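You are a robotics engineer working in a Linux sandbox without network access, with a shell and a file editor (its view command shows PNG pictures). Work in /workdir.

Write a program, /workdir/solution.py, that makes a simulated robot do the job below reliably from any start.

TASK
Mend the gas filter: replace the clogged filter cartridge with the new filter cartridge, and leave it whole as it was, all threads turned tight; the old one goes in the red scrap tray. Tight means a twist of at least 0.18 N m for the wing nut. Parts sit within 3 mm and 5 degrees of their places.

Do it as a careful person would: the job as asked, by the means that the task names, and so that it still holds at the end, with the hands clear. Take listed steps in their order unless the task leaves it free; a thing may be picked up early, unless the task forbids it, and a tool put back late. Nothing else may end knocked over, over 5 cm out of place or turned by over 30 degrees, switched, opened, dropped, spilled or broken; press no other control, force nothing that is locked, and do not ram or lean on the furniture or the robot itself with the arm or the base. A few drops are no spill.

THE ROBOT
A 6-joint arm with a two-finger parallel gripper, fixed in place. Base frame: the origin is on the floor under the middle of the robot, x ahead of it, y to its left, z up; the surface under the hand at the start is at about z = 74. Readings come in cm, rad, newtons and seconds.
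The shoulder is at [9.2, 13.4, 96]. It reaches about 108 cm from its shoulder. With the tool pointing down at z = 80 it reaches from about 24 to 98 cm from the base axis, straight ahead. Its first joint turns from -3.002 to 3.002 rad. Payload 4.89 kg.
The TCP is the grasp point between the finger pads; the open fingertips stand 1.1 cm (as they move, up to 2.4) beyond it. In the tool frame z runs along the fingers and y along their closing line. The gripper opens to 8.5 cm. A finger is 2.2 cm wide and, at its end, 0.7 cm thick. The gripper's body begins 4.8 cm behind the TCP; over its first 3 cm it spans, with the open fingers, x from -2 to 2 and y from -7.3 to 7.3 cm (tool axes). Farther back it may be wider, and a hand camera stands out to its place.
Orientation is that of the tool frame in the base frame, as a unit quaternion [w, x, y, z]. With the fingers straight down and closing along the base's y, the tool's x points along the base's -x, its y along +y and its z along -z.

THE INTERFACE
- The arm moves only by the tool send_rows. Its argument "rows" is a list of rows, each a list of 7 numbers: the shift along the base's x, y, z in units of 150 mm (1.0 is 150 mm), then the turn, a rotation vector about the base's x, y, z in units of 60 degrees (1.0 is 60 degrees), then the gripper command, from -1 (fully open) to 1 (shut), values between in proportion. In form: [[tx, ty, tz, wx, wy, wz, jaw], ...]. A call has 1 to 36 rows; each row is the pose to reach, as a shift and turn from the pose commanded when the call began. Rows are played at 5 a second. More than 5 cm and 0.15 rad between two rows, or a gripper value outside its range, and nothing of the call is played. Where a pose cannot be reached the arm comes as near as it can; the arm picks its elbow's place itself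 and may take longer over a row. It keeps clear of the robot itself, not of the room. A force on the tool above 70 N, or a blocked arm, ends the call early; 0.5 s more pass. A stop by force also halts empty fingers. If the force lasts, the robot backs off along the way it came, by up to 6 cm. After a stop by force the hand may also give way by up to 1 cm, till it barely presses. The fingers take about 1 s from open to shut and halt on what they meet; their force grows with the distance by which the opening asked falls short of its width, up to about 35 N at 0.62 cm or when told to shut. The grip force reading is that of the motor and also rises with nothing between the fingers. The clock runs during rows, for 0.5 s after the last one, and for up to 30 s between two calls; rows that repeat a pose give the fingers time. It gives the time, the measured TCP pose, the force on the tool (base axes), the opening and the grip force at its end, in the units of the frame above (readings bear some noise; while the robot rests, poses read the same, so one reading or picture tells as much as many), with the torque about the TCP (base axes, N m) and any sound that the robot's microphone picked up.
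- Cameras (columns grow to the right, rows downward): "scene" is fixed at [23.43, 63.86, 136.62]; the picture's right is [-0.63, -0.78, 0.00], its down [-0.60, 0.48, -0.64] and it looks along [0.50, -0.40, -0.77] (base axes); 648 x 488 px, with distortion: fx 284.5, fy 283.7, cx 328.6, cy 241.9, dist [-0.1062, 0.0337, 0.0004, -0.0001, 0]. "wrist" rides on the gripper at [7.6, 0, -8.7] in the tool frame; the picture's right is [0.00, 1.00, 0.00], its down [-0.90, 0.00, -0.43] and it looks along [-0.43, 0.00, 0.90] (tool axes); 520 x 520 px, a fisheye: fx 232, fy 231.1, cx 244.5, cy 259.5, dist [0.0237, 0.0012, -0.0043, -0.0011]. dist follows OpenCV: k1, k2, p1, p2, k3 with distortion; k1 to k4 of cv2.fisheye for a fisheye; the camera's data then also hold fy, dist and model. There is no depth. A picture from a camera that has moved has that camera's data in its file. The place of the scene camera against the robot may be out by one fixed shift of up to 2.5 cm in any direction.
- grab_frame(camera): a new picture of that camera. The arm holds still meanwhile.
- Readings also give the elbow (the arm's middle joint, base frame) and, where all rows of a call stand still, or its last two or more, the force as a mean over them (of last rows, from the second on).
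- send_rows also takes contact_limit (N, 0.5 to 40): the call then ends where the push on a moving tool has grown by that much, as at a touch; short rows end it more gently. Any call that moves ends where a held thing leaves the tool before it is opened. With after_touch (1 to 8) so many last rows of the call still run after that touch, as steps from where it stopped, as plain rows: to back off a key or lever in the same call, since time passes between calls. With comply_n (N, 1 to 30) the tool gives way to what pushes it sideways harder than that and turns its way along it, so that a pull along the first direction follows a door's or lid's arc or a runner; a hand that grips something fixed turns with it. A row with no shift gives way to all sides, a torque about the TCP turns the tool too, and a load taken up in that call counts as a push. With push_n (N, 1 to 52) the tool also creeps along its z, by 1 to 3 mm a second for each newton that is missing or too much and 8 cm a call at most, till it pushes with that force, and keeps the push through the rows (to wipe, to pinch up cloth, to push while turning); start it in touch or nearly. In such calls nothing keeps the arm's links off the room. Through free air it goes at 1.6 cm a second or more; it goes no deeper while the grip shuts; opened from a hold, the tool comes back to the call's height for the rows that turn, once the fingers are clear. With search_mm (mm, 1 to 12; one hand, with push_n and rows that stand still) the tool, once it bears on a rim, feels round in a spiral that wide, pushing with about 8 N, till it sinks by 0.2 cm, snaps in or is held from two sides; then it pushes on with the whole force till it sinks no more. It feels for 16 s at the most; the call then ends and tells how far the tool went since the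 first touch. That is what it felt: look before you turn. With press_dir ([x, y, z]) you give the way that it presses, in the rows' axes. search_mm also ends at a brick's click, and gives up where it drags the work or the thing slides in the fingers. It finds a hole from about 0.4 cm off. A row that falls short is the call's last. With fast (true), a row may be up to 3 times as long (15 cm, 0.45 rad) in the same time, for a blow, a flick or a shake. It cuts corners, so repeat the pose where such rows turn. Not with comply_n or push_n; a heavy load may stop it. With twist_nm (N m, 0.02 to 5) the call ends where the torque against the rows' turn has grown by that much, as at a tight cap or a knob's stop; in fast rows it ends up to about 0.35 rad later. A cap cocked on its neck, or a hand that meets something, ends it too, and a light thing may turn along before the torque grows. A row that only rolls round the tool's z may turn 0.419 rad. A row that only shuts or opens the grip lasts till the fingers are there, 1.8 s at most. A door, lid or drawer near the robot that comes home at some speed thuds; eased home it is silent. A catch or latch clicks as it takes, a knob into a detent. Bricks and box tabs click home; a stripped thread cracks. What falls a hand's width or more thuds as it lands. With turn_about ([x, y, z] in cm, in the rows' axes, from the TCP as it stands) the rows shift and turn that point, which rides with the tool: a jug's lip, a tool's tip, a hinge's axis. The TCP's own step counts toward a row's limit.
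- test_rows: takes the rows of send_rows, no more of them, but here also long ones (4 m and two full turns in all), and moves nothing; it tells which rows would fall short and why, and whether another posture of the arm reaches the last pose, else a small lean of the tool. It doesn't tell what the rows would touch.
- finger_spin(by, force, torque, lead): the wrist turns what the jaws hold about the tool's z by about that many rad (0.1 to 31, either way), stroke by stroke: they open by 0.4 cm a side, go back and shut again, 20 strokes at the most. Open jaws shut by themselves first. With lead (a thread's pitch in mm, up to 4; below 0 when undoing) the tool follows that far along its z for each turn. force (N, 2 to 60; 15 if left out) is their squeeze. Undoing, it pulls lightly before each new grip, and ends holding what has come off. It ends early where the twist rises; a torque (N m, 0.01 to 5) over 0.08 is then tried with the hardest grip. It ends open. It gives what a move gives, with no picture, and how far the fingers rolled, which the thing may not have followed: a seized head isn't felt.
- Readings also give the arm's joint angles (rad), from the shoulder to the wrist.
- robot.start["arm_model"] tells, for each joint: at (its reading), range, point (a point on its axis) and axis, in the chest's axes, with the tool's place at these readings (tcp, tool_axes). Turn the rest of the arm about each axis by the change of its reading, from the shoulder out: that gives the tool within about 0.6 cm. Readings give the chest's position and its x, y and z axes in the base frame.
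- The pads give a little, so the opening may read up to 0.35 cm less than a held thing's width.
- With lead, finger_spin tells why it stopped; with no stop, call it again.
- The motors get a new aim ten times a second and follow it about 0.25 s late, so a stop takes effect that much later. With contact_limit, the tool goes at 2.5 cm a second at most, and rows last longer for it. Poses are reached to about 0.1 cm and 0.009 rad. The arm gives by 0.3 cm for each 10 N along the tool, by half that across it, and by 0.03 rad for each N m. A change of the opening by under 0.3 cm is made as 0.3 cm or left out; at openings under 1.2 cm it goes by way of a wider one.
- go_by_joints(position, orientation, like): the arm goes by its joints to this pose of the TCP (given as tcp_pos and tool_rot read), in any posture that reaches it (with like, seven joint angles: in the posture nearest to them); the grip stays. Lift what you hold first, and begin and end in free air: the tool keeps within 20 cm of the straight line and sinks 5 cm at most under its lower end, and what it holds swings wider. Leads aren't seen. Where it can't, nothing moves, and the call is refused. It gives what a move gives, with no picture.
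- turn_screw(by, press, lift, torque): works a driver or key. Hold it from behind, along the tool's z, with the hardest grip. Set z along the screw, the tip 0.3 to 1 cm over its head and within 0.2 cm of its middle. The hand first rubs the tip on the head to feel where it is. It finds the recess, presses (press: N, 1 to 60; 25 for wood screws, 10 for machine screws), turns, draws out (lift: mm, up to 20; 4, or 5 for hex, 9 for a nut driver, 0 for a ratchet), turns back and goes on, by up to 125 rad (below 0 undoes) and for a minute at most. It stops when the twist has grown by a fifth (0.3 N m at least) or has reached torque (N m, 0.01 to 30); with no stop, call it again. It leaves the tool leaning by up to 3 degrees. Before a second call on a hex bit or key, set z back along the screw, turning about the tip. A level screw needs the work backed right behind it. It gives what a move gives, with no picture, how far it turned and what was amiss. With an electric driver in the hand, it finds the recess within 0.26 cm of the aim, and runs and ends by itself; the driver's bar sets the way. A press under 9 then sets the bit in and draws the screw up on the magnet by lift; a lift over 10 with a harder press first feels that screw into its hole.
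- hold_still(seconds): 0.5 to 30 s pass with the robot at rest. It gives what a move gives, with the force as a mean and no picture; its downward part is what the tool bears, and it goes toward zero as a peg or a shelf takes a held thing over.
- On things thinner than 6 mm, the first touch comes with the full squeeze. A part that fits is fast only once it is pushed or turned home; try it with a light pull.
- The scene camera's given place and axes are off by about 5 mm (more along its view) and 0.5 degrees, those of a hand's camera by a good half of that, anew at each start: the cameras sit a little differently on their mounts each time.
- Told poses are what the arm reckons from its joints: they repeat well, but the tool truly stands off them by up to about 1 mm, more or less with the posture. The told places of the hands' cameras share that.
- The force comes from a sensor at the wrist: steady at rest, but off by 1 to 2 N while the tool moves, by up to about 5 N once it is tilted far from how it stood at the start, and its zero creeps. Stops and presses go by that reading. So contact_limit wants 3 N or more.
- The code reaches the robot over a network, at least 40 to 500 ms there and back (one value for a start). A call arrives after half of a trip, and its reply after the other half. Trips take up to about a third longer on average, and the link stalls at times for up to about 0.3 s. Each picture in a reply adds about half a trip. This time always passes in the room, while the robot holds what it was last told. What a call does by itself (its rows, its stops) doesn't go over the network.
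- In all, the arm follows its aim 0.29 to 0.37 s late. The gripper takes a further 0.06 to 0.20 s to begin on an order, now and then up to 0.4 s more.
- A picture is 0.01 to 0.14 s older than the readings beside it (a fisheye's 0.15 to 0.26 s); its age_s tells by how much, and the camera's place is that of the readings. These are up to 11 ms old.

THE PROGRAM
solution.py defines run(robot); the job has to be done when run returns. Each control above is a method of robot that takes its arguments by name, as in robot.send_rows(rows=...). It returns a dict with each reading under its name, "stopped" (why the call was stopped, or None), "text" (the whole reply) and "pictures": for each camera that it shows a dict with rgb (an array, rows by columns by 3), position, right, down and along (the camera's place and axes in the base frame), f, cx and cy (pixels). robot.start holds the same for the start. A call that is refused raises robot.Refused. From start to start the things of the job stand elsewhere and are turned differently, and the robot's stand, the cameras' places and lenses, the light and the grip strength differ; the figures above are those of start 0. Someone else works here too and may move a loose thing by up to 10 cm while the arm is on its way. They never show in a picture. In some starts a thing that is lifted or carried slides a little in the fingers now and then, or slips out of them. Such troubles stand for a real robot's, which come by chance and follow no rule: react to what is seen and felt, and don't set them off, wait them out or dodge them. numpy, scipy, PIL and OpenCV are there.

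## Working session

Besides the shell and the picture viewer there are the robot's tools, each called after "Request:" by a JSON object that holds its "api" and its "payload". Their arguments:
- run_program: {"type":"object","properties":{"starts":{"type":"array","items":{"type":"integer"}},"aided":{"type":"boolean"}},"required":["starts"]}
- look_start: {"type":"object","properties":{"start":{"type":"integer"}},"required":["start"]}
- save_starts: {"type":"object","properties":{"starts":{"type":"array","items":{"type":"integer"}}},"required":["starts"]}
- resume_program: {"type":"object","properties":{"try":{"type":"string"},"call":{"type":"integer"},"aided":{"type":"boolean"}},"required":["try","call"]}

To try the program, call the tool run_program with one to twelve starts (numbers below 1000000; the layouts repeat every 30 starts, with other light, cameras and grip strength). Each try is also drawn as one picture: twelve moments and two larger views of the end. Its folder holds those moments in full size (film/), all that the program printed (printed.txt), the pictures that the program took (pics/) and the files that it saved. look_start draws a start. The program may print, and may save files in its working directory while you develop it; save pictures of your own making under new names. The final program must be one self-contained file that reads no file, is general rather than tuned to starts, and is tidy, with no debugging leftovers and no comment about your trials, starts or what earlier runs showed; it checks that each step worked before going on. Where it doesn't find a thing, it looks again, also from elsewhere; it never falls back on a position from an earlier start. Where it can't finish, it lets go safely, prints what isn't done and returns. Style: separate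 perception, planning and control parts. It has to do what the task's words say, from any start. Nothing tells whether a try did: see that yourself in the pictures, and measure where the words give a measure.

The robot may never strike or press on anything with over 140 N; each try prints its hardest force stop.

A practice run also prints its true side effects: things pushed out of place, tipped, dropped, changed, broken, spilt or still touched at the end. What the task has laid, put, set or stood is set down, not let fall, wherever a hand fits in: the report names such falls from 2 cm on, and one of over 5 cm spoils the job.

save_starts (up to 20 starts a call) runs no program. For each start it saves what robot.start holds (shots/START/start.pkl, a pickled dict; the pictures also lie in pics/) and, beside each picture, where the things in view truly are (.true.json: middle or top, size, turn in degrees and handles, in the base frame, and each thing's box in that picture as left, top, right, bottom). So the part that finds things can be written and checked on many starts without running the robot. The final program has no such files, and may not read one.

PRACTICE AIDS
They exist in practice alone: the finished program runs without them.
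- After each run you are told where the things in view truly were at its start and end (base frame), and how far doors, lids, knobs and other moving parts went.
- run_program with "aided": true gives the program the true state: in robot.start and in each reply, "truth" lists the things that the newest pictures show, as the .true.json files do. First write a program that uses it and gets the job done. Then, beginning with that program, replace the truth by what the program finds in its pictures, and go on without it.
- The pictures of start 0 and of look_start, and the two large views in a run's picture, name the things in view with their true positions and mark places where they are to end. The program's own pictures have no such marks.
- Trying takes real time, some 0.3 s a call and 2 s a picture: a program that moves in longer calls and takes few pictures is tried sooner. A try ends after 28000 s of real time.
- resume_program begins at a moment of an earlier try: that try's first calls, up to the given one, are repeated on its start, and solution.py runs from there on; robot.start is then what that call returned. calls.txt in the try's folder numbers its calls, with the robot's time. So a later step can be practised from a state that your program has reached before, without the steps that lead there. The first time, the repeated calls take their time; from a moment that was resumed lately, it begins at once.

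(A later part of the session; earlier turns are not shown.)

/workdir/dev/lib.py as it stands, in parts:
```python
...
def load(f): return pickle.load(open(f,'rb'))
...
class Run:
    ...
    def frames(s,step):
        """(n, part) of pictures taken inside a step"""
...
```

```bash
cd /workdir && cat src/p1_perc.py | head -300
```

```text
# ======================================================================================
# Perception
# ======================================================================================

def step_up(x, width):
    return 0.5 + 0.5 * np.tanh(x / width)


def sample(image, pixels):
    """Bilinear samples of an image; zero outside it."""
    flat = pixels.reshape(-1, 2).astype(np.float32)
    count = len(flat)
    padded = np.pad(flat, ((0, -count % 256), (0, 0))).reshape(-1, 256, 2)
    values = cv2.remap(image, padded, None, cv2.INTER_LINEAR)
    return values.reshape((-1,) + image.shape[2:])[:count].reshape(pixels.shape[:-1] + image.shape[2:])


def classify_colours(rgb):
    """Soft colour classes of each pixel, judged against the blue of the bench."""
    logs = np.log(cv2.GaussianBlur(rgb, (0, 0), 0.8) + 0.06 * np.median(rgb) + 1.0)
    warmth = logs[..., 0] - logs[..., 2]
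    redness = logs[..., 0] - logs[..., 1]
    blue = warmth < min(-0.15, np.percentile(warmth, 3) + 0.35)
    blue |= warmth <= np.percentile(warmth, 1)
    warmth -= np.median(warmth[blue])
    redness -= np.median(redness[blue])
    bench = step_up(0.27 - warmth, 0.08)
    red = step_up(redness - 0.75 - 0.12 * np.maximum(warmth, 1.0), 0.1)
    brass = step_up(warmth - 0.95, 0.15) * (1 - red)
    grey = np.maximum(1 - bench - red - brass, 0)
    return np.dstack([bench, grey, brass, red]).astype(np.float32)


class View:
    """One picture and the geometry of its camera."""

    def __init__(self, picture, tool=None, opening=None):
        """tool is (position, axes) for the camera that rides on the gripper."""
        self.picture, self.tool, self.opening = picture, tool, opening
        self.eye = np.array(picture["position"])
        self.axes = np.array([picture["right"], picture["down"], picture["along"]]).T
        rgb = picture["rgb"].astype(np.float32)
        self.colours = classify_colours(rgb)
        level = np.median(rgb[rgb.max(2) > 8])
        self.shades = np.sqrt(cv2.GaussianBlur(rgb, (0, 0), 0.8) / level)

    def correct(self, mount_error):
        """Apply a shift of the camera on its mount, given in its own axes."""
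        self.eye = self.picture["position"] + self.axes @ mount_error

    def project(self, points):
        pic = self.picture
        x, y, z = np.moveaxis((points - self.eye) @ self.axes, -1, 0)
        k = np.pad(np.asarray(pic.get("dist", ()), float), (0, 5))
        if pic.get("model") == "fisheye":
            r = np.maximum(np.hypot(x, y), 1e-9)
            t = np.arctan2(r, z)
            scale = t * np.polyval([k[3], k[2], k[1], k[0], 1.0], t * t) / r
            u, v = x * scale, y * scale
        else:
            x, y = x / np.maximum(z, 1e-3), y / np.maximum(z, 1e-3)
            r2 = x * x + y * y
            scale = np.polyval([k[4], k[1], k[0], 1.0], np.minimum(r2, 4.0))
            u = x * scale + 2 * k[2] * x * y + k[3] * (r2 + 2 * x * x)
            v = y * scale + 2 * k[3] * x * y + k[2] * (r2 + 2 * y * y)
        return np.stack([pic["cx"] + pic["f"] * u, pic["cy"] + pic.get("fy", pic["f"]) * v], -1) - 0.5

    def sees(self, points):
        """Which points lie in the picture and are not behind the gripper."""
        pixels = self.project(points)
        size = np.array(self.colours.shape[1::-1])
        seen = ((pixels > 2) & (pixels < size - 3)).all(-1)
        seen &= unit(points - self.eye) @ self.axes[:, 2] > 0.5
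        if self.tool is None:
            return seen
        position, axes = self.tool
        eye, ray = (self.eye - position) @ axes, (points - self.eye) @ axes
        enters, leaves = ((x - eye[0]) / np.minimum(ray[..., 0], -1e-6) for x in (1.25, -1.25))
        passes_tips = (fingertip_reach(self.opening) + 0.3 - eye[2]) / np.maximum(ray[..., 2], 1e-6)
        share = np.minimum(np.minimum(leaves, passes_tips), 1.0)
        finger = (share > enters) & (np.abs(eye[1] + share * ray[..., 1]) > self.opening / 2 - 0.15)
        palm = (enters < 1) & (eye[2] + enters * ray[..., 2] < -3.0)
        return seen & ~finger & ~palm

    def colours_at(self, points):
        """Colour classes at these points; all zero where they are not seen."""
        return sample(self.colours, self.project(points)) * self.sees(points)[..., None]


# ---- Coarse search by colour ---------------------------------------------------------

def grid_round(middle, reach, step):
    """A square grid of points at the height of middle, indexed [x, y]."""
    ticks = np.arange(-reach, reach + step / 2, step)
    x, y = np.meshgrid(ticks, ticks, indexing="ij")
    return np.stack([x, y, np.zeros_like(x)], -1) + middle


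def agreement(views, pattern, classes, places=1):
    """For each place, how well the points pattern(view) show these colour classes."""
    shown, seen, total = np.zeros(places), np.zeros(places), np.zeros(places)
    for view in views:
        points, counted = pattern(view)
        colours = view.colours_at(points) * counted[..., None]
        shown += colours[..., list(classes)].sum((1, 2))
        seen += colours.sum((1, 2))
        total = np.maximum(total, counted.sum(1))
    return (shown + 0.25) / (np.maximum(seen, 0.7 * total) + 0.5)


def facing(feet, axis, eye):
    """Unit vectors across the axis, towards the eye and sideways, and the eye's distance."""
    towards = eye - feet
    towards = towards - (towards @ axis)[..., None] * axis
    near = unit(towards + [1e-4, 2e-4, 3e-4])
    return near, np.cross(axis, near), np.linalg.norm(towards, axis=-1)


def rim_pattern(feet, axis, rims, outside=None):
    """A pattern of points on rims (radius, height, first angle, last angle, count).

    Angles count from the side of the eye. With outside, a part, the points count only
    where that part does not cover them.
    """
    radius, height, angle = np.concatenate(
        [np.stack([np.full(n, r), np.full(n, h), np.linspace(a, b, n)]) for r, h, a, b, n in rims], 1)

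    def pattern(view):
        near, side, _ = facing(feet, axis, view.eye)
        points = (feet[:, None] + height[:, None] * axis
                  + (radius * np.cos(angle))[:, None] * near[:, None]
                  + (radius * np.sin(angle))[:, None] * side[:, None])
        counted = np.ones(points.shape[:2], bool)
        if outside is not None:
            rays = unit(points - view.eye)
            climb = rays @ axis
            climb = np.where(np.abs(climb) < 1e-3, 1e-3, climb)
            for level in np.linspace(0, outside.height, 5):
                crossing = points + rays * ((level - height) / climb)[..., None]
                off_axis = np.linalg.norm(crossing - feet[:, None] - level * axis, axis=-1)
                counted &= off_axis > outside.radius + 0.25
        return points, counted
    return pattern


def wing_pattern(feet, angles):
    """A pattern of points on the upper edges of the wings of upright nuts."""
    spans = np.array([-2.0, -1.7, -1.4, -1.1, 1.1, 1.4, 1.7, 2.0])
    heights = np.minimum(np.abs(spans) + 0.2, WING_HEIGHT - 0.1)
    points = feet[:, None] + spans[:, None] * heading(angles)[:, None] + heights[:, None] * UP
    return lambda view: (points, np.ones(points.shape[:2], bool))


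def top_score(views, part, feet, axis=UP):
    """How well the colours of the part's top show, for each of the feet."""
    face = [(part.bore + share * (part.radius - part.bore), part.height, -3.0, 3.0, 12) for share in (0.35, 0.7)]
    return agreement(views, rim_pattern(feet, axis, face), part.top, len(feet))


def standing_score(views, part, feet, ground=BENCH):
    """How much the pictures look like the part standing upright at each of the feet."""
    r, h, count = part.radius, part.height, len(feet)
    around = [(r + 0.55, level, -3.0, 3.0, 16) for level in (0, h / 2, h)]
    score = top_score(views, part, feet)
    score *= agreement(views, rim_pattern(feet, UP, around, part), (ground,), count) ** 2
    if part.flank:
        flank = [(0.8 * r, share * h, -0.9, 0.9, 5) for share in (0.15, 0.35, 0.55)]
        slant = np.mean([level_distance(view.eye, feet) > 3 * r for view in views], 0)
        solid = part.top + part.flank
        score *= (slant * agreement(views, rim_pattern(feet, UP, flank), part.flank, count) ** 0.5
                  + (1 - slant) * agreement(views, rim_pattern(feet, UP, flank), set(solid), count))
    return score


def filter_score(views, feet):
    """How much the pictures look like the closed filter standing at each of the feet."""
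    whole, top, count = (-3.0, 3.0), BOWL.seat + BOWL.height, len(feet)
    brass = [(2.1, top, *whole, 14), (2.2, 8.0, -1.2, 1.2, 6), (2.2, 6.0, -1.2, 1.2, 6)]
    beside = [(4.2, top, 1.6, 4.7, 10), (9.0, 0.0, -2.4, 2.4, 14)]
    return (agreement(views, rim_pattern(feet, UP, brass), (BRASS,), count)
            * agreement(views, rim_pattern(feet, UP, [(0.6, top + 1, *whole, 8)]), (GREY,), count) ** 0.3
            * agreement(views, rim_pattern(feet, UP, [(3.8, 0.5, *whole, 14)]), (GREY, BRASS), count)
            * agreement(views, rim_pattern(feet, UP, beside), (BENCH,), count) ** 0.5)


def best_place(views, score, middle, reach, step, probe, allowed=None):
    """The best scoring place near middle and its score; only places with something at probe count."""
    feet = grid_round(middle, reach, step).reshape(-1, 3)
    colours = np.array([view.colours_at(feet + probe) for view in views])
    likely = colours[..., BENCH].sum(0) < 0.6 * colours.sum((0, 2))
    if allowed is not None:
        likely &= allowed(feet)
    feet = feet[likely]
    if not len(feet):
        return middle, 0.0
    scores = np.concatenate([score(views, chunk) for chunk in np.array_split(feet, len(feet) // 2000 + 1)])
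    return feet[scores.argmax()], float(scores.max())


def colour_map(views, middle, reach, step):
    """A grid, and on it the colour classes that each view shows there."""
    grid = grid_round(middle, reach, step)
    return grid, np.array([view.colours_at(grid) for view in views])


def match_shape(grid, layers, angles):
    """Best place and turn of a flat shape: layers are (map, mask(along, across)) pairs."""
    step = grid[1, 0, 0] - grid[0, 0, 0]
    offsets = grid_round(np.zeros(3), step * np.ceil(27 / step), step)
    best = (0.0, grid[0, 0], 0.0)
    for angle in angles:
        along, across = offsets @ heading(angle), offsets @ heading(angle + np.pi / 2)
        score = 1.0
        for layer, mask in layers:
            kernel = mask(along, across).astype(np.float32)
            score = score * cv2.filter2D(layer.astype(np.float32), -1, kernel / kernel.sum(),
                                         borderType=cv2.BORDER_CONSTANT)
        peak = np.unravel_index(score.argmax(), score.shape)
        if score[peak] > best[0]:
            best = (float(score[peak]), grid[peak], angle)
    return best


def find_tray(view, middle, reach, step):
    """The tray's (middle, turn), or None."""
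    grid, (colours,) = colour_map([view], middle + 0.7 * TRAY_SIZE[2] * UP, reach, step)

    def beyond(along, across):
        return np.maximum(np.abs(along) - TRAY_SIZE[0] / 2, np.abs(across) - TRAY_SIZE[1] / 2)

    score, place, angle = match_shape(
        grid, [(colours[..., RED], lambda a, b: beyond(a, b) < 0),
               (1 - colours[..., RED], lambda a, b: (beyond(a, b) > 0) & (beyond(a, b) < 2)),
               (0.5 + 0.5 * colours[..., BENCH], lambda a, b: (beyond(a, b) > 2) & (beyond(a, b) < 5))],
        np.radians(np.arange(0, 180, 6)))
    return (point(place, middle[2]), angle) if score > 0.25 else None


def shows_tray_floor(view, middle):
    """Whether the view shows red, and no bench, round middle."""
    shown = view.colours_at(grid_round(middle, 3.0, 0.5)).sum((0, 1))
    return shown[RED] > 10 * shown[BENCH] + 10


def find_leaflet(views, middle):
    """The middle of the leaflet's front foot and the direction behind it, or None."""
    grid, colours = colour_map(views, middle, 65, 1.0)
    bench = colours[..., BENCH].max(0)
    covered = (1 - bench) * (colours.sum(3).max(0) > 0.5)
    half = LEAFLET_SIZE[0] / 2
    score, place, angle = match_shape(
        grid, [(covered, lambda t, s: (t > 0) & (t < 4) & (np.abs(s) < half)),
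               (bench, lambda t, s: (t < 0) & (t > -3) & (np.abs(s) < half)),
               (1 - covered, lambda t, s: (np.abs(t - 1) < 2) & (np.abs(s - half - 2.5) < 2)),
               (1 - covered, lambda t, s: (np.abs(t - 1) < 2) & (np.abs(s + half + 2.5) < 2))],
        np.radians(np.arange(0, 360, 3)))
    return (place, angle) if score > 0.4 else None


class BenchMap:
    """Where the bench has been seen bare, on a grid round middle."""

    def __init__(self, middle, step=0.5):
        self.grid, self.step = grid_round(middle, 85, step), step
        self.bare = np.zeros(self.grid.shape[:2], np.uint8)

    def add(self, views):
        for view in views:
            self.bare |= view.colours_at(self.grid)[..., BENCH] > 0.5

    def depth(self, mask):
        return self.step * cv2.distanceTransform(np.pad(mask, 1), cv2.DIST_L2, 5)[1:-1, 1:-1]

    def room(self):
        """How far bare bench extends round each point."""
        return self.depth(cv2.medianBlur(self.bare, 3))

    def inland(self):
        """How far each point is inside the outline of the known bench."""
        _, labels, stats, _ = cv2.connectedComponentsWithStats((self.room() > 2.0).astype(np.uint8))
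        cells = np.argwhere(labels == 1 + stats[1:, cv2.CC_STAT_AREA].argmax())[:, ::-1].astype(np.int32)
        return self.depth(cv2.fillConvexPoly(np.zeros_like(self.bare), cv2.convexHull(cells), 1))

    def was_bare(self, place):
        return bool(self.bare[level_distance(self.grid, place) < self.step].any())


def wing_angle(views, foot, ground):
    """The line of the wings of a nut that stands at foot, and how plainly they show."""
    angles = np.radians(np.arange(0, 180, 2.0))
    feet = np.tile(foot, (len(angles), 1))
    others = [c for c in (BENCH, GREY, BRASS) if c != ground] if ground == BENCH else [GREY]
    score = agreement(views, wing_pattern(feet, angles), others, len(angles))
    score = sum(np.roll(score, k) for k in range(-3, 4)) / 7
    return float(angles[score.argmax()]), float(score.max() - np.median(score))


def hole_contrast(view, place):
    """How much darker than its surroundings the hole shows in the top of a bowl at place: 0 to 1."""
    middles = grid_round(BOWL.height * UP, 0.5, 0.1).reshape(-1, 1, 3)
```

```bash
cd /workdir && cat src/p1_perc.py | sed -n 300,570p
```

```text
    middles = grid_round(BOWL.height * UP, 0.5, 0.1).reshape(-1, 1, 3)
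    circle = heading(np.linspace(0, 2 * np.pi, 12, endpoint=False))
    hole, around = (sample(view.shades, view.project(place.carry(middles + radius * circle))).mean(2) ** 2
                    for radius in (0.15, 0.95))
    return float((1 - hole.mean(1) / np.percentile(around, 20, axis=1)).max())


# ---- Fine fit to edges ---------------------------------------------------------------

def outline(part, place, eye):
    """Points on the edges of the part, the edges' directions there, and which face the eye."""
    near, side, distance = facing(place.foot, place.axis, eye)
    points, tangents, visible = [], [], []
    for radius, height, half in part.arcs:
        count = int(np.clip(12 * radius, 9, 26))
        angle = np.linspace(-1.45, 1.45, count) + (np.pi if half == "far" else 0)
        cos, sin = np.cos(angle)[:, None], np.sin(angle)[:, None]
        points.append(place.foot + height * place.axis + radius * (cos * near + sin * side))
        tangents.append(cos * side - sin * near)
        visible.append((height > part.height / 2) | (cos[:, 0] * distance > 1.3 * radius))
    return np.concatenate(points), np.concatenate(tangents), np.concatenate(visible)


def edge_normals(view, points, tangents):
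    pixels = view.project(points)
    along = unit(view.project(points + 0.02 * tangents) - pixels)
    return pixels, along[..., ::-1] * [1.0, -1.0]


def edge_strength(view, pixels, normals):
    """How sharply the colour changes across these pixels: 0 to 1."""
    along = normals[..., ::-1] * [1.0, -1.0]
    change = sum(sample(view.shades, pixels + k * along + normals)
                 - sample(view.shades, pixels + k * along - normals) for k in (-1.2, 0.0, 1.2))
    size = np.linalg.norm(change, axis=-1) / 3
    return size / (size + 0.08)


def edge_score(view, part, place, shifts):
    """How well the part's outline lies on edges of the picture, for each shift of it."""
    points, tangents, visible = outline(part, place, view.eye)
    points = points[visible] + shifts[:, None]
    seen = view.sees(points)
    strength = edge_strength(view, *edge_normals(view, points, tangents[visible]))
    return (strength * seen).sum(1) / np.maximum(seen.sum(1), 0.6 * visible.sum())


def nearest_edges(view, part, place, reach):
    """For each outline point: the edge found within reach pixels, its normal and its weight."""
    points, tangents, visible = outline(part, place, view.eye)
    pixels, normals = edge_normals(view, points, tangents)
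    offsets = np.arange(-reach, reach + 0.01, 0.25)
    strength = edge_strength(view, pixels[:, None] + offsets[:, None] * normals[:, None], normals[:, None])
    peaks = np.pad((strength[:, 1:-1] >= strength[:, :-2]) & (strength[:, 1:-1] > strength[:, 2:]),
                   ((0, 0), (1, 1)))
    merit = strength * peaks * np.exp(-0.5 * (offsets / reach) ** 2)
    weights = merit.max(1) * visible * view.sees(points)
    return pixels + offsets[merit.argmax(1)][:, None] * normals, normals, weights


def fit_edges(view, part, place_of, spreads):
    """Values, each about its spread or less, that lay the outline at place_of(values) on edges.

    Also gives the share of the outline that then lies on edges.
    """
    values = np.zeros(len(spreads))
    for reach in (3.0, 2.0, 2.0):
        found, normals, weights = nearest_edges(view, part, place_of(values), reach)

        def misses(trial):
            return ((view.project(outline(part, place_of(trial), view.eye)[0]) - found) * normals).sum(1)

        def residuals(trial):
            miss = misses(trial)
            return np.concatenate([2.0 * weights * miss / (1 + (miss / 0.6) ** 2) ** 0.35, trial / spreads])

        values = least_squares(residuals, values, x_scale=spreads, max_nfev=15).x
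    on_edge = (np.abs(misses(values)) < 0.8) & (weights > 0.2)
    return values, float(on_edge.sum() / max((weights > 0).sum(), 0.4 * len(weights)))


def refine_standing(view, part, foot, reach, depth=0.0):
    """The exact foot of a part that stands within reach of foot, and the quality of the fit.

    Its distance from the camera may be out by up to depth.
    """
    ray = unit(foot + part.height * UP - view.eye)
    level = grid_round(np.zeros(3), reach, min(0.08, reach / 8)).reshape(-1, 3)
    shifts = np.concatenate([level + farther * ray for farther in np.arange(-depth, depth + 0.01, 0.3)])
    foot = foot + shifts[edge_score(view, part, Placement.upright(foot), shifts).argmax()]
    spreads = np.array([0.5, 0.5, 0.02 + depth])
    shift, quality = fit_edges(view, part, lambda shift: Placement.upright(foot + shift), spreads)
    return foot + shift, quality


def fit_height(view, part, foot, lowest, highest):
    """The foot of an upright part that is between lowest and highest above foot, and the fit's score."""
    shifts = np.arange(lowest, highest + 0.01, 0.04)[:, None] * UP
    scores = edge_score(view, part, Placement.upright(foot), shifts)
    return foot + shifts[scores.argmax()], float(scores.max())


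def fit_on_post(views, part, seat):
    """The best placement of a part that hangs on the post at or above its seat, maybe askew; and its quality."""
    play = max(part.radius - 1.7, 0.2)
    level = grid_round(np.zeros(3), play, 0.1 + play / 10).reshape(-1, 3)
    shifts = np.concatenate([level + rise * UP for rise in np.arange(-0.1, 1.3, 0.1 + play / 10)])
    leaning = [tilt * heading(turn) for tilt in (0.17, 0.34) for turn in np.radians(np.arange(0, 360, 30))]
    best = (0.0, None)
    for turn in [np.zeros(3)] + (leaning if part is not NUT else []):
        axes = Rotation.from_rotvec(turn).as_matrix()
        place = Placement(seat + part.middle - axes @ part.middle, axes)
        scores = np.mean([edge_score(view, part, place, shifts) for view in views], 0) - 0.08 * np.linalg.norm(turn)
        if scores.max() > best[0]:
            best = (scores.max(), place.shifted(shifts[scores.argmax()]))
    place = best[1]
    quality = np.mean([fit_edges(view, part, place.shifted, np.full(3, 0.05))[1] for view in views])
    return place, float(quality * min(1.0, top_score(views, part, place.foot[None], place.axis)[0] / 0.75))


def calibrate(views, foot):
    """The wrist camera's mount error and the bowl's foot, from views all round the closed filter.

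    Also gives the number of views that agree with them.
    """
    lid = replace(BOWL, arcs=BOWL.arcs[:2])
    error = np.zeros(3)
    for reach, depth in ((1.2, 0.9), (0.4, 0.3)):
        for view in views:
            view.correct(error)
        fits = [refine_standing(view, lid, foot, reach, depth) for view in views]
        good = np.array([quality > 0.65 for _, quality in fits])

        def misses(values):
            return np.array([seen + view.axes @ (values[:3] - error) - point(values[3:], foot[2])
                             for view, (seen, _) in zip(views, fits)]) * good[:, None]

        values = least_squares(lambda values: np.append(misses(values), 0.05 * values[:3]),
                               np.append(error, foot[:2]), loss="soft_l1", f_scale=0.06).x
        agreeing = int((good & (np.linalg.norm(misses(values), axis=1) < 0.25)).sum())
        error, foot = values[:3], point(values[3:], foot[2])
    for view in views:
        view.correct(error)
    return error, foot, agreeing


# ---- Parts in any attitude, by their silhouettes -------------------------------------

class TopView:
    """A picture redrawn on a level plane: 1 where a thing shows, -1 on bench or tray, else 0.

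    The known pieces are left out, but for a flat brass top, against which grey things show.
    """

    def __init__(self, view, middle, reach, step, known=(), brass_top=None):
        self.eye, self.step = view.eye, step
        self.grid = grid_round(middle, reach, step)
        colours = view.colours_at(self.grid)
        evidence = colours @ [-1.0, 1.0, 1.0, -1.0] * (1 - self.grown(self.silhouette(known), 0.25))
        if brass_top is not None:
            higher = [piece for piece in known if piece[:, 2].max() > brass_top[:, 2].max() + 0.1]
            higher = [np.maximum(piece, [-np.inf, -np.inf, brass_top[0, 2]]) for piece in higher]
            covered = self.grown(self.silhouette(higher) | (1 - self.silhouette([brass_top])), 0.1)
            evidence += colours @ [0.0, 1.0, -1.0, 0.0] * (1 - covered)
        self.evidence = evidence.astype(np.float32)

    def silhouette(self, pieces):
        mask, origin = np.zeros(self.grid.shape[:2], np.uint8), self.grid[0, 0]
        for corners in pieces:
            rays = corners - self.eye
            flat = self.eye + rays * (origin[2] - self.eye[2]) / np.minimum(rays[:, 2:], -1.0)
            cells = 16 * (flat - origin)[:, 1::-1] / self.step
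            cv2.fillConvexPoly(mask, cv2.convexHull(cells.astype(np.int32)), 1, shift=4)
        return mask

    def disc(self, radius):
        size = 2 * int(round(radius / self.step)) + 1
        return cv2.getStructuringElement(cv2.MORPH_ELLIPSE, (size, size))

    def grown(self, mask, margin):
        return cv2.dilate(mask, self.disc(margin))

    def gain(self, pieces):
        """The area that speaks for these pieces, less that which speaks against them."""
        return float(self.evidence[self.silhouette(pieces) > 0].sum()) * self.step ** 2

    def within(self, radius):
        """Round each point, the area where a thing shows and the area where anything does."""
        kernel = self.disc(radius).astype(np.float32) * self.step ** 2
        return np.array([cv2.filter2D(layer, -1, kernel, borderType=cv2.BORDER_CONSTANT)
                         for layer in (np.maximum(self.evidence, 0), np.abs(self.evidence))])


def find_valve_turn(views, foot):
    """The direction from the filter's axis to the valve's coil."""
    tops = [TopView(view, foot, 12, 0.2) for view in views]
    return max(np.radians(np.arange(0, 360, 2.0)),
               key=lambda turn: sum(top.gain(valve_pieces(foot, turn)) for top in tops))


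def likely_spots(views, part, middle, reach, known, brass_top=None, count=3):
    """The places near middle where something unknown of about the part's size shows, best first."""
    tops = [TopView(view, middle + 0.8 * part.radius * UP, reach, 0.2, known, brass_top) for view in views]
    inner, near, far = (sum(top.within(radius) for top in tops)
                        for radius in (0.9 * part.radius, 1.25 * part.extent, 1.25 * part.extent + 1.5))
    around = far - near
    score = inner[0] / (inner[1] + part.radius ** 2) * (1 - around[0] / (around[1] + 0.5)) ** 3
    grid, spots = tops[0].grid, []
    score *= 1 - 0.3 * level_distance(grid, middle) / reach
    while len(spots) < count and score.max() > 0.2:
        spots.append(point(grid[np.unravel_index(score.argmax(), score.shape)], middle[2]))
        score *= level_distance(grid, spots[-1]) > 2 * part.extent
    return spots


def climb(score, values, steps, halvings):
    """Search along one value at a time for the highest score; gives the score and the values."""
    best = score(values)
    for moves in (np.diag(steps)[np.nonzero(steps)] / 2 ** k for k in range(halvings + 1)):
        improved = True
        while improved:
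            improved = False
            for move in (*moves, *-moves):
                trial = score(values + move)
                if trial > best + 1e-4:
                    best, values, improved = trial, values + move, True
    return best, values


def fit_silhouette(views, part, spot, known, brass_top=None):
    """The placement near spot that best explains the silhouettes, and how well: 0 to 1."""
    tops = [TopView(view, spot + part.radius * UP, 3 + 2 * part.extent, part.extent / 32, known, brass_top)
            for view in views]

    def placement(start, values):
        """start turned by values[3:], with its underside at spot + values[:3]."""
        place = Placement(spot, (Rotation.from_rotvec(values[3:]) * start).as_matrix())
        return place.shifted(spot + point(values, abs(values[2])) - place.underside(part))

    def fit(start, values, steps, halvings):
        def score(values):
            place = placement(start, values)
            gain = np.mean([top.gain([place.carry(piece) for piece in part.pieces]) for top in tops])
            return gain / part.extent ** 2 - 0.03 * abs(values[2])

        return *climb(score, values, np.array(steps), halvings), start

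    def match(place):
        shown = missed = area = 0.0
        for top in tops:
            inside = top.silhouette([place.carry(piece) for piece in part.pieces])
            beside = top.grown(inside, 1.2) - inside
            shown += (np.maximum(top.evidence, 0) * inside).sum()
            missed += (np.maximum(-top.evidence, 0) * inside + np.maximum(top.evidence, 0) * beside).sum()
            area += inside.sum()
        return float(shown / max(shown + missed, 0.4 * area, 1.0))

    turns = np.radians(np.arange(0, 360 if part is NUT else 180, 30))
    best = []
    for tilt, tries, freedom in ((0.0, turns[:6 if part is NUT else 1], 0.0), (np.pi / 2, turns, 1.0)):
        rough = [fit(Rotation.from_euler("ZX", [turn, tilt]), np.zeros(6), [0.8, 0.8, 0, 0, 0, 0.2], 1)
                 for turn in tries]
        rough.sort(key=lambda result: -result[0])
        steps = [0.3, 0.3, 0.3 * freedom, 0.2 * freedom, 0.2 * freedom, 0.2]
        _, values, start = max((fit(start, values, steps, 3) for _, values, start in rough[:3]),
                               key=lambda result: result[0])
        place = placement(start, values)
        best.append((place, match(place)))
    standing, fallen = best
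    return standing if standing[1] > fallen[1] - 0.04 else fallen
```

```bash
cd /workdir && cat dev/logger.py dev/inject.py dev/cfg.py dev/ed.py dev/lg.sh; ls; ls runs 2>/dev/null | tail -5; ls -d */ | head -30
```

```text
# ---- practice only ----
import pickle as _pk, time as _tm, traceback as _tb
_LOG=open('log.txt','w'); _DEPTH=[0]; _FRAMES=[]; _N=[0]; _CLK=[0.0]
def _w(*a): _LOG.write('%4d %5.1f '%(_N[0],_CLK[0])+'  '*_DEPTH[0]+' '.join(map(str,a))+'\n'); _LOG.flush()
def _f(x):
    if isinstance(x,Part): return x.name.split()[-1] if 'cartridge' not in x.name else x.name.split()[0]
    if isinstance(x,Pose): return 'P(%s y%.0f l%.0f)'%(_f(x.pos),np.degrees(x.yaw),np.degrees(x.lean))
    if isinstance(x,Placement): return 'Pl(%s w%.0f%s)'%(_f(x.foot),np.degrees(x.wings),'' if x.axis[2]>0.999 else ' t%.0f h%.0f'%(np.degrees(x.tilt),np.degrees(direction(x.axis))))
    if isinstance(x,Hold): return 'H(%s l%.1f w%.0f)'%(_f(x.inside.foot),np.degrees(x.lean),np.degrees(x.inside.wings))
    if isinstance(x,View): return 'V%s'%x.picture.get('n','')
    if isinstance(x,np.ndarray): return '['+' '.join('%.2f'%v for v in x)+']' if x.ndim==1 and x.size<9 else 'arr'
    if isinstance(x,(float,np.floating)): return '%.2f'%x
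    if isinstance(x,(list,tuple)): return '('+','.join(_f(v) for v in x[:8])+')'
    if x is None or isinstance(x,(str,int,bool,np.bool_)): return str(x)[:70]
    return getattr(x,'__name__','.')
def _wrapm(cls,name):
    fn=getattr(cls,name)
    def g(self,*a,**k):
        _w('>',name,*map(_f,a)); _DEPTH[0]+=1
        try: r=fn(self,*a,**k)
        except BaseException as e: _DEPTH[0]-=1; _w('!',name,type(e).__name__,e); raise
        _DEPTH[0]-=1
        if r is not None or name in('take_hold','watch_hold','locate'): _w('<',name,_f(r if r is not None or name=='locate' else self.hold))
        return r
    g.__name__=name; setattr(cls,name,g)
def _wrapf(name):
    fn=globals()[name]
    def g(*a,**k):
        t=_tm.process_time(); r=fn(*a,**k); _w('=',name,*[_f(x) for x in a[:2] if isinstance(x,(Part,View)) or isinstance(x,list) and isinstance(x[0],View)],'->',_f(r),'%.1fs'%(_tm.process_time()-t)); return r
    globals()[name]=g
for _n,_v in list(vars(Job).items()):
    if callable(_v) and _n not in('__init__','look','check_grip','steps','look_from','travel','rise','carry_over','look_round'): _wrapm(Job,_n)
for _n in('best_place','refine_standing','fit_height','find_valve_turn','likely_spots','fit_silhouette','calibrate','wing_angle','find_tray','find_leaflet',"fit_on_post","hole_contrast"):
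    if _n in globals(): _wrapf(_n)

_JOB=[None]; _init=Job.__init__
def _i(self,r): _init(self,r); _JOB[0]=self
Job.__init__=_i
_SHORT={'wing nut':'nut','filter bowl':'bowl','swarf catcher ring':'ring','clogged filter cartridge':'clogged','new filter cartridge':'new','red scrap tray':'tray'}
class _Proxy:
    def __init__(s,r): s.r=r; s.start=r.start; s.Refused=r.Refused; s.last=r.start; s.seen={}
    def send_rows(s,**k):
        try: r=s.r.send_rows(**k)
        except s.Refused as e: _w('REFUSED',e); raise
        _N[0]+=1; _CLK[0]=r['clock']; s.last=r
        j=r['joint angles']; extra=[l for l in r['text'].split('\n') if 'sound' in l.lower() or 'hear' in l.lower()]
        _w('.',len(k['rows']),*[a[:7] for a in k if a!='rows'],r['tcp_pos'],'y%.0f'%np.degrees(j[0]-j[-1]),'F',r.get('mean force',r['force']),'T',r['ft_torque'][2],'w',r['width'],'g',r['gripper_force'],('STOP '+r['stopped'][:110]) if r['stopped'] else '',*extra)
        if 'search_mm' in k: _w('TEXT',r['text'][:400].replace('\n',' | '))
        return r
    def grab_frame(s,**k):
        r=s.r.grab_frame(**k); _N[0]+=1; p=r['pictures'][k['camera']]; p['n']=_N[0]
        q={a:b for a,b in p.items() if a!='rgb'}
        _FRAMES.append(dict(n=_N[0],cam=k['camera'],pic=q,png=cv2.imencode('.png',p['rgb'])[1],mount=_JOB[0].mount_error.copy(),filter=_JOB[0].scene.filter,hold=None if _JOB[0].hold is None else dict(part=_f(_JOB[0].hold.part),foot=_JOB[0].hold.inside.foot,lean=_JOB[0].hold.lean,axes=_JOB[0].hold.inside.axes),known=None if _JOB[0].scene.filter is None else [x.astype(np.float32) for x in _JOB[0].scene.pieces()],sight=_JOB[0].sight_error,truth=r.get('truth'),last={a:b for a,b in s.last.items() if a not in('pictures','truth')}))
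        ch=[]
        for t in r.get('truth') or []:
            if t['name'] in _SHORT:
                v='%s%s y%.0f t%.0f'%(_SHORT[t['name']],t['centre'],t['yaw'],t['tilt'])
                if s.seen.get(t['name'])!=v: ch.append(v)
                s.seen[t['name']]=v
        _w('PIC',*ch)
        return r
    def __getattr__(s,n):
        f=getattr(s.r,n)
        def g(**k):
            r=f(**k); _N[0]+=1; _w('.',n,r.get('text','')[:200].replace('\n',' | ')); return r
        return g
_run=run
def run(robot):
    try: _run(_Proxy(robot))
    except Exception: _w(_tb.format_exc()); print('CRASH',_tb.format_exc()[-300:])
    finally: _pk.dump(_FRAMES,open('frames.pkl','wb'))

# ---- practice only: drops made on purpose to exercise the recovery ----
_rng=np.random.default_rng(int(abs(hash(round(_tm.time(),3)))%100000)); _send=_Proxy.send_rows; _state=dict(left=0,fetch=False,k=0)
_tr=Job.transfer
def _t2(self,*a):
    _state['left']=_DROPS[_state['k']] if _state['k']<8 else 0; _state['k']+=1; return _tr(self,*a)
Job.transfer=_t2
_fetch=Job.fetch
def _ff(self,*a):
    _state['fetch']=True
    try: return _fetch(self,*a)
    finally: _state['fetch']=False
Job.fetch=_ff
def _inj(s,**k):
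    job=_JOB[0]; h=job and job.hold; rows=k['rows']
    if h and not _state['fetch'] and _state['left']>0 and h.part not in job.scene.stack and h.part not in job.scene.loose and len(rows)>3 and 'twist_nm' not in k and 'push_n' not in k:
        end=np.array(rows[-1][:3])*15
        if end[2]>-0.3 or 'contact_limit' not in k:
            if _rng.random()<(_P if np.hypot(*end[:2])>3 else _P/8):
                _state['left']-=1; i=_rng.integers(0,max(1,len(rows)-2)); jaw=max(-1,rows[0][6]-0.5)
                c=[n for n,r in enumerate(rows[:-1]) if 0.5<level_distance(job.arm.pose.pos+15*np.array(r[:3]),job.scene.filter)<_NEAR]
                if c and _rng.random()<0.8: i=int(_rng.choice(c))
                rows=[r[:6]+[jaw if n>=i else r[6]] for n,r in enumerate(rows[:i+2])]; _w('INJECT')
                r=dict(_send(s,rows=rows)); r['stopped']='injected'; return r
    return _send(s,**k)
_Proxy.send_rows=_inj
_steps=Job.steps
Job.steps=lambda self:_steps(self)[:_UPTO]

_DROPS=[1,0,2,1,1,2,1,1]; _P=0.9; _UPTO=11; _NEAR=5.5
H,V,P,C,J=['/workdir/src/'+x for x in ('p0_head.py','p1_perc.py','p2_plan.py','p3_ctrl.py','p4_job.py')]
def sub(p,a,b):
    t=open(p).read(); assert t.count(a)==1,(t.count(a),a); open(p,'w').write(t.replace(a,b))
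def cut(p,a,b,new):
    t=open(p).read(); i=t.index(a); j=t.index(b,i+1) if b else len(t); open(p,'w').write(t[:i]+new+t[j:])
#!/bin/bash
# lg.sh run from to [all]
f=/workdir/runs/$1/log.txt
awk -v a=$2 -v b=$3 '$1>=a && $1<=b' $f | if [ -z "$4" ]; then grep -v '^ *[0-9]* *[0-9.]* *\. .*[0-9] *$' | grep -v 'turn_nut\|regrip_nut\|nut_is_thr\|> watch_hold\|> locate\|< locate\|PIC$'; else cat; fi | sed 's/  */ /g; s/ [0-9.]*s$//; s/, / /g' | cut -c1-170
build.sh
dev
dump.py
mont.py
pics
runs
shots
solution.py
src
src_v1
start0
020_start19
020_start20
020_start22
020_start24
020_start26
dev/
pics/
runs/
shots/
src/
src_v1/
start0/
```

```bash
cd /workdir && ls runs/020_start22; dev/lg.sh 020_start22 805 826 a | cut -c1-200; sed -n 812,824p runs/020_start22/calls.txt | cut -c1-260
```

```text
calls.txt
film
film.png
frames.pkl
log.txt
pics
printed.txt
solution.py
 805 1569.1 . 18 [48.03 16.35 83.0] y21 F [0.47 -0.8 0.16] T -0.03 w 8.53 g 0.0 
 806 1569.1 PIC
 807 1573.5 . 18 [50.98 20.51 82.97] y-93 F [-0.15 -0.74 0.21] T -0.03 w 8.53 g 0.0 
 808 1573.5 PIC
 808 1573.5 > confirm clogged V804 [49.39 23.14 74.41]
 808 1573.5 = refine_standing V804 clogged -> ([49.38 23.13 74.41],0.77)
 808 1573.5 < confirm Pl([49.38 23.13 74.41] w0)
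 808 1573.5 = fit_silhouette (V804,V806,V808) bowl -> (Pl([51.72 17.56 79.11] w176 t117 h94),0.31)
 808 1573.5 < examine (Pl([51.72 17.56 79.11] w176 t117 h94),0.57)
 809 1576.2 . 7 [46.03 10.96 93.93] y-103 F [-0.59 -0.7 0.16] T -0.02 w 8.53 g 0.0 
 810 1576.2 PIC
 811 1580.7 . 18 [42.39 7.41 93.94] y11 F [0.28 -0.34 0.38] T -0.03 w 8.53 g 0.0 
 812 1580.7 PIC
 813 1585.1 . 18 [47.11 5.6 93.97] y126 F [-0.03 -0.17 0.17] T -0.03 w 8.53 g 0.0 
 814 1585.1 PIC
 814 1585.1 = likely_spots (V810,V812,V814) bowl -> ([23.30 -9.25 74.00],[23.30 15.35 74.00],[52.70 25.15 74.00])
 814 1585.1 > examine bowl [23.30 -9.25 74.00] (V810,V812,V814)
 815 1588.4 . 11 [23.16 -12.14 94.92] y87 F [-0.75 -0.1 0.29] T -0.03 w 8.53 g 0.1 
 816 1588.4 PIC
 817 1592.9 . 18 [25.97 -10.62 90.98] y-28 F [-0.19 -0.34 0.57] T -0.02 w 8.53 g 0.1 
 818 1592.9 PIC
 819 1597.4 . 18 [25.69 -7.39 94.97] y-143 F [-0.22 -0.76 -0.15] T -0.03 w 8.53 g 0.1 
 820 1597.4 PIC
 820 1597.4 = fit_silhouette (V816,V818,V820) bowl -> (Pl([18.54 -7.76 85.77] w-5 t79 h-94),0.77)
 820 1597.4 < examine (Pl([18.54 -7.76 85.77] w-5 t79 h-94),1.39)
 820 1597.4 < search Pl([18.54 -7.76 85.77] w-5 t79 h-94)
 820 1597.4 > right_way_round Pl([18.54 -7.76 85.77] w-5 t79 h-94)
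 820 1597.4 < right_way_round Pl([18.54 -7.76 85.77] w-5 t79 h-94)
 820 1597.4 < find Pl([18.54 -7.76 85.77] w-5 t79 h-94)
 820 1597.4 > fetch bowl Pl([18.54 -7.76 85.77] w-5 t79 h-94)
 821 1599.5 . 11 [25.59 -7.44 94.86] y-142 F [0.2 -0.3 0.5] T -0.02 w 6.51 g 0.0 
 822 1601.6 . 7 contact [25.63 -7.46 92.4] y-142 F [-0.3 -0.2 0.8] T -0.02 w 6.51 g 0.0 
 823 1604.4 . 10 contact [25.61 -7.46 91.4] y-142 F [-0.1 0.2 0.5] T -0.02 w 6.51 g 0.0 
 824 1606.1 . 3 [25.61 -7.46 91.4] y-142 F [0.06 0.14 0.54] T -0.02 w 4.13 g 0.1 
 825 1606.1 PIC
 825 1606.1 ! fetch PartLost 
 825 1606.1 ! recover PartLost 
 825 1606.1 > let_go
 825 1606.1 > release
 826 1607.4 . 1 [25.61 -7.46 91.4] y-142 F [0.07 0.17 0.54] T -0.02 w 4.72 g 0.2 
812 1580.7 s grab_frame
813 1585.1 s send_rows
814 1585.2 s grab_frame
815 1588.4 s send_rows
816 1588.5 s grab_frame
817 1592.9 s send_rows
818 1593.0 s grab_frame
819 1597.4 s send_rows
820 1597.4 s grab_frame
821 1599.5 s send_rows
822 1601.6 s send_rows
823 1604.4 s send_rows
824 1606.1 s send_rows
```

```bash
cd /workdir && python - <<'P'
import pickle
F=pickle.load(open('runs/020_start22/frames.pkl','rb'))
for f in F:
    if 810<=f['n']<=826:
        print(f['n'],list(f['last'].keys()) if f['n']<814 else '', f['last']['text'][:500].replace('\n',' | '))
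P
```

```text
810 ['stopped', 'text', 'clock', 'tcp_pos', 'tool_rot', 'force', 'mean force', 'ft_torque', 'width', 'gripper_force', 'joint angles', 'elbow', "joints allow a turn about the tool's z of", 'chest position', 'chest axes'] clock: 1576.2 | tcp_pos: [46.03, 10.96, 93.93] | tool_rot: [0.001, 0.782, 0.624, -0.002] | force: [0.1, 0.1, 0.0] | mean force: [-0.59, -0.7, 0.16] | ft_torque: [0.02, 0.01, -0.02] | width: 8.53 | gripper_force: 0.0 | joint angles: [-0.059, -0.101, 0.0, 2.211, 2.11, 1.574, 1.735] | elbow: [1.7, 1.0, 138.29] | joints allow a turn about the tool's z of: [1.222, -4.712] | chest position: [0.0, -0.01, 96.0] | chest axes: [[1.0, 0.0, 0.0], [0.0, 1.0, 0.0], [0.0, 0.0, 1.0]]
812 ['stopped', 'text', 'clock', 'tcp_pos', 'tool_rot', 'force', 'mean force', 'ft_torque', 'width', 'gripper_force', 'joint angles', 'elbow', "joints allow a turn about the tool's z of", 'chest position', 'chest axes'] clock: 1580.7 | tcp_pos: [42.39, 7.41, 93.94] | tool_rot: [0.002, -0.099, 0.995, 0.002] | force: [0.5, -0.3, 0.1] | mean force: [0.28, -0.34, 0.38] | ft_torque: [0.06, 0.08, -0.03] | width: 8.53 | gripper_force: 0.0 | joint angles: [-0.171, -0.227, 0.0, 2.311, 2.086, 1.566, -0.37] | elbow: [-3.29, 2.3, 137.39] | joints allow a turn about the tool's z of: [3.316, -2.618] | chest position: [0.0, -0.01, 96.0] | chest axes: [[1.0, 0.0, 0.0], [0.0, 1.0, 0.0], [0.0, 0.0, 1.0]]
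814  clock: 1585.1 | tcp_pos: [47.11, 5.6, 93.97] | tool_rot: [0.003, 0.891, -0.453, -0.002] | force: [0.0, -0.3, 0.3] | mean force: [-0.03, -0.17, 0.17] | ft_torque: [0.05, 0.0, -0.03] | width: 8.53 | gripper_force: 0.0 | joint angles: [-0.19, -0.099, 0.0, 2.208, 2.103, 1.576, -2.391] | elbow: [2.0, 1.5, 138.3] | joints allow a turn about the tool's z of: [5.411, -0.524] | chest position: [0.0, -0.01, 96.0] | chest axes: [[1.0, 0.0, 0.0], [0.0, 1.0, 0.0], [0.0, 0.0, 1.0]]
816  clock: 1588.4 | tcp_pos: [23.16, -12.14, 94.92] | tool_rot: [0.001, -0.686, 0.728, 0.0] | force: [0.2, 0.3, 0.5] | mean force: [-0.75, -0.1, 0.29] | ft_torque: [-0.03, 0.03, -0.03] | width: 8.53 | gripper_force: 0.1 | joint angles: [-1.311, -0.883, 0.0, 2.552, 1.667, 1.569, -2.822] | elbow: [-1.8, 31.89, 123.02] | joints allow a turn about the tool's z of: [5.76, -0.175] | chest position: [0.0, -0.01, 96.0] | chest axes: [[1.0, -0.0001, 0.0], [0.0001, 1.0, 0.0], [0.0, 0.0, 1.0]]
818  clock: 1592.9 | tcp_pos: [25.97, -10.62, 90.98] | tool_rot: [-0.001, 0.242, 0.97, 0.001] | force: [-0.5, -0.1, 0.7] | mean force: [-0.19, -0.34, 0.57] | ft_torque: [0.03, -0.08, -0.02] | width: 8.53 | gripper_force: 0.1 | joint angles: [-1.124, -0.754, 0.0, 2.63, 1.873, 1.571, -0.635] | elbow: [-5.9, 26.59, 127.0] | joints allow a turn about the tool's z of: [3.665, -2.269] | chest position: [0.0, -0.01, 96.0] | chest axes: [[1.0, 0.0, 0.0], [0.0, 1.0, 0.0], [0.0, 0.0, 1.0]]
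820  clock: 1597.4 | tcp_pos: [25.69, -7.39, 94.97] | tool_rot: [0.002, 0.947, 0.32, 0.002] | force: [-0.1, -0.8, 0.1] | mean force: [-0.22, -0.76, -0.15] | ft_torque: [0.14, -0.01, -0.03] | width: 8.53 | gripper_force: 0.1 | joint angles: [-1.054, -0.888, 0.0, 2.553, 1.67, 1.567, 1.436] | elbow: [-9.69, 28.99, 122.78] | joints allow a turn about the tool's z of: [1.571, -4.363] | chest position: [0.0, -0.01, 96.0] | chest axes: [[1.0, 0.0, 0.0], [0.0, 1.0, 0.0], [0.0, 0.0, 1.0]]
825  clock: 1606.1 | tcp_pos: [25.61, -7.46, 91.4] | tool_rot: [0.0, 0.945, 0.327, 0.004] | force: [0.2, 0.2, 0.7] | mean force: [0.06, 0.14, 0.54] | ft_torque: [-0.02, 0.03, -0.02] | width: 4.13 | gripper_force: 0.1 | joint angles: [-1.068, -0.869, 0.0, 2.641, 1.773, 1.564, 1.407] | elbow: [-9.01, 28.81, 123.51] | joints allow a turn about the tool's z of: [1.571, -0.873] | chest position: [0.0, -0.01, 96.0] | chest axes: [[1.0, 0.0, 0.0], [0.0, 1.0, 0.0], [0.0, 0.0, 1.0]]
```

```bash
cd /workdir && for s in 11 13 18 20; do echo == $s; grep -n '< examine\|< search\|> fetch' runs/020_start$s/log.txt | sed 's/  */ /g' | cut -d' ' -f2,4- | awk '/< examine/{e=$0; n++} /< search/{print n" examined; last: "e; print "   "$0; n=0}' | tail -8 | cut -c1-130; done
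```

```text
== 11
1 examined; last: 933 < examine (Pl([6.29 -86.27 82.58] w34 t97 h-54),1.25)
   933 < search Pl([6.29 -86.27 82.58] w34 t97 h-54)
1 examined; last: 948 < examine (Pl([8.89 -92.27 78.10] w50 t114 h-15),1.43)
   948 < search Pl([8.89 -92.27 78.10] w50 t114 h-15)
3 examined; last: 974 < examine (Pl([0.25 -87.76 86.01] w52 t106 h-63),1.31)
   974 < search Pl([0.25 -87.76 86.01] w52 t106 h-63)
1 examined; last: 994 < examine (Pl([0.73 -92.27 80.12] w146 t129 h69),1.44)
   994 < search Pl([0.73 -92.27 80.12] w146 t129 h69)
== 13
1 examined; last: 157 < examine (Pl([70.12 -39.37 75.28] w109 t117 h19),1.66)
   157 < search Pl([70.12 -39.37 75.28] w109 t117 h19)
1 examined; last: 184 < examine (Pl([67.95 -43.64 74.00] w124),1.23)
   184 < search Pl([67.95 -43.64 74.00] w124)
4 examined; last: 323 < examine (Pl([7.37 -94.36 82.67] w-172 t43 h98),1.23)
   323 < search Pl([7.37 -94.36 82.67] w-172 t43 h98)
7 examined; last: 399 < examine (Pl([18.68 -25.76 77.12] w140 t65 h39),0.81)
   417 < search Pl([14.06 -94.94 81.59] w-171 t72 h102)
== 18
5 examined; last: 827 < examine (Pl([28.13 -56.87 76.47] w-32 t108 h-125),1.01)
   827 < search Pl([28.13 -56.87 76.47] w-32 t108 h-125)
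5 examined; last: 881 < examine (Pl([31.41 -58.82 75.82] w-166 t76 h106),1.18)
   881 < search Pl([31.41 -58.82 75.82] w-166 t76 h106)
2 examined; last: 904 < examine (Pl([28.10 -56.87 76.29] w-38 t92 h-130),1.02)
   904 < search Pl([28.10 -56.87 76.29] w-38 t92 h-130)
1 examined; last: 921 < examine (Pl([27.94 -56.66 76.35] w-36 t97 h-126),1.01)
   921 < search Pl([27.94 -56.66 76.35] w-36 t97 h-126)
== 20
1 examined; last: 925 < examine (Pl([21.64 37.80 75.90] w147 t90 h57),1.13)
   925 < search Pl([21.64 37.80 75.90] w147 t90 h57)
1 examined; last: 942 < examine (Pl([21.62 38.08 75.90] w146 t89 h56),1.10)
   942 < search Pl([21.62 38.08 75.90] w146 t89 h56)
1 examined; last: 959 < examine (Pl([21.82 38.18 75.87] w146 t88 h56),1.09)
   959 < search Pl([21.82 38.18 75.87] w146 t88 h56)
1 examined; last: 976 < examine (Pl([21.69 38.51 75.89] w140 t89 h50),1.08)
   976 < search Pl([21.69 38.51 75.89] w140 t89 h50)
```

```bash
cd /workdir && cat dev/lib.py dev/t_sil.py dev/slips.py | head -120
```

```text
import pickle,glob,json,time,sys,os
for _f in sorted(glob.glob('/workdir/src/p*.py')): exec(compile(open(_f).read(),_f,'exec'))
def load(f): return pickle.load(open(f,'rb'))
def qR(q): return Rotation.from_quat([q[1],q[2],q[3],q[0]]).as_matrix()
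def oldview(f):
    d=load(f); l=d['last']; return View(d['pic'],(np.array(l['tcp_pos']),qR(l['tool_rot'])),l['width'])
def truths(s):
    th={}
    for c in ('scene','wrist'):
        for t in json.load(open(f'/workdir/shots/{s%30}/pics/000_{c}.true.json'))['things']: th[t['name']]=t
    return th
def showcol(v):
    return np.clip(v.colours@np.array([[200,80,0],[160,160,160],[0,220,255],[0,0,255]]),0,255).astype(np.uint8)
import re
SHORT={'wing nut':'nut','filter bowl':'bowl','swarf catcher ring':'ring','clogged filter cartridge':'clogged','new filter cartridge':'new','red scrap tray':'tray'}
PARTS={'nut':NUT,'bowl':BOWL,'ring':RING,'clogged':OLD_CARTRIDGE,'new':NEW_CARTRIDGE}
class Run:
    def __init__(s,name):
        s.name=name; s.dir='/workdir/runs/'+name; s.fr={f['n']:f for f in load(s.dir+'/frames.pkl')}; s.log=open(s.dir+'/log.txt').read().split('\n'); s.m=np.zeros(3); s.start=int(name.split('start')[1])
        last=s.fr[max(s.fr)]
        if 'mount' in last: s.m=last['mount'][:3]; s.filter=last['filter']
        if len(last['mount'])==6 and os.path.exists('/workdir/dev/cal.pkl'): s.m,s.filter=load('/workdir/dev/cal.pkl')[name]
    def rgb(s,n):
        if 'png' in s.fr[n]: return cv2.imdecode(s.fr[n]['png'],1)
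        return cv2.imread(sorted(glob.glob(s.dir+'/pics/*.png'))[2+sorted(s.fr).index(n)])[:,:,::-1]
    def view(s,n):
        f=s.fr[n]; l=f['last']; v=View(dict(f['pic'],rgb=s.rgb(n)),(np.array(l['tcp_pos']),qR(l['tool_rot'])),l['width']); v.correct(s.m); return v
    def pose(s,n):
        a=Arm.__new__(Arm); a.reading=s.fr[n]['last']; return a.measured
    def truth(s,n,name):
        for t in s.fr[n]['truth'] or []:
            if SHORT.get(t['name'])==name: return t
    def foot(s,n,name):
        t=s.truth(n,name); return None if t is None else np.array(t['centre'])-UP*(1.1 if name=='nut' else PARTS[name].height/2)
    def frames(s,step):
        """(n, part) of pictures taken inside a step"""
        out=[]; part=None; stack=[]
        for l in s.log:
            w=l.split()
            if len(w)<3 or not w[0].isdigit(): continue
            depth=(len(l[11:])-len(l[11:].lstrip()))//2
            if w[2]=='>':
                stack=stack[:depth]+[w[3]]
                if len(w)>4 and w[4] in PARTS: part=w[4]
            if w[2]=='PIC' and depth and stack[depth-1]==step: out.append((int(w[0]),part))
        return out
def crop(v,c,h,S=360,pts=None,label='',gamma=0.6):
    u=v.project(c); x0,y0=int(u[0])-h,int(u[1])-h
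    im=np.pad(v.picture['rgb'],((200,200),(200,200),(0,0)))[y0+200:y0+200+2*h,x0+200:x0+200+2*h,::-1]
    im=cv2.resize(im,(S,S),interpolation=cv2.INTER_CUBIC); im=(255*(im/255.)**gamma).astype(np.uint8)
    if pts is not None:
        for q in v.project(pts): cv2.circle(im,tuple(int(round(x)) for x in (q-[x0,y0]+.5)*S/(2*h)-.5),1,(0,0,255),-1)
    cv2.putText(im,label,(3,14),0,0.5,(0,255,0),1); return im
def montage(ims,cols,out='/tmp/a.png'):
    ims=list(ims)
    while len(ims)%cols: ims.append(ims[0]*0)
    cv2.imwrite(out,np.vstack([np.hstack(ims[i:i+cols]) for i in range(0,len(ims),cols)]))
from lib import *
rows=[]; want=sys.argv[2:]
for d in sorted(glob.glob('/workdir/runs/%s_*'%sys.argv[1])):
    R=Run(d.split('/')[-1])
    for l in R.log:
        if '= fit_silhouette' in l:
            ns=list(map(int,re.findall(r'V(\d+)',l))); p=l.split()[5]; t=next((R.truth(n,p) for n in ns if R.truth(n,p)),None)
            if p not in want: continue
            e=re.search(r'Pl\(\[(.*?)\].*,(\S+)\) ',l); xy=np.array(e.group(1).split(),float)
            if xy[2]>83: continue
            ok=t is not None and level_distance(xy,t['centre'])<PARTS[p].extent+0.5
            pl,m=fit_silhouette([R.view(n) for n in ns],PARTS[p],point(xy,74),[k.astype(float) for k in R.fr[ns[0]]['known']])
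            rows.append((p,bool(ok),m,'%d>%.0f'%(t['tilt'],np.degrees(pl.tilt)) if ok else '%d/%d:%dv'%(R.start,ns[0],len(ns))))
for p in want:
    print(p,'true',' '.join('%.2f/%s'%(m,t) for q,ok,m,t in sorted(rows,key=lambda r:r[2]) if q==p and ok)[:500]); print('   false',['%.2f %s'%x for x in sorted([(m,t) for q,ok,m,t in rows if q==p and not ok])[::-1][:12]])
from lib import *
for d in sorted(glob.glob('/workdir/runs/%s_*'%sys.argv[1])):
    R=Run(d.split('/')[-1]); part=''; prev=None; inj=False
    for l in R.log:
        w=l.split()
        if len(w)<3: continue
        if '> transfer' in l or '> pick_from' in l or '> take_off' in l: part=w[4] if len(w)>4 else part
        if 'INJECT' in l: inj=True
        m=re.search(r'\. (\d+) .*?\[(\S+), (\S+), (\S+)\]',l)
        if m:
            p=np.array(list(map(float,m.groups()[1:])))
            if 'left the tool' in l or inj:
                nn=[k for k in sorted(R.fr) if k>int(w[0]) and R.truth(k,part)][:1]; t=R.truth(nn[0],part) if nn else None
                print(R.name,w[0],'INJ' if inj else 'SLIP',part,'r%.1f z%.1f'%(level_distance(prev,R.filter),prev[2]-74),'> r%.1f z%.1f'%(level_distance(p,R.filter),p[2]-74),'=>',t and 'r%.1f z%.1f t%d'%(level_distance(t['centre'],R.filter),t['centre'][2]-74,t['tilt']))
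            prev=p; inj=False
```

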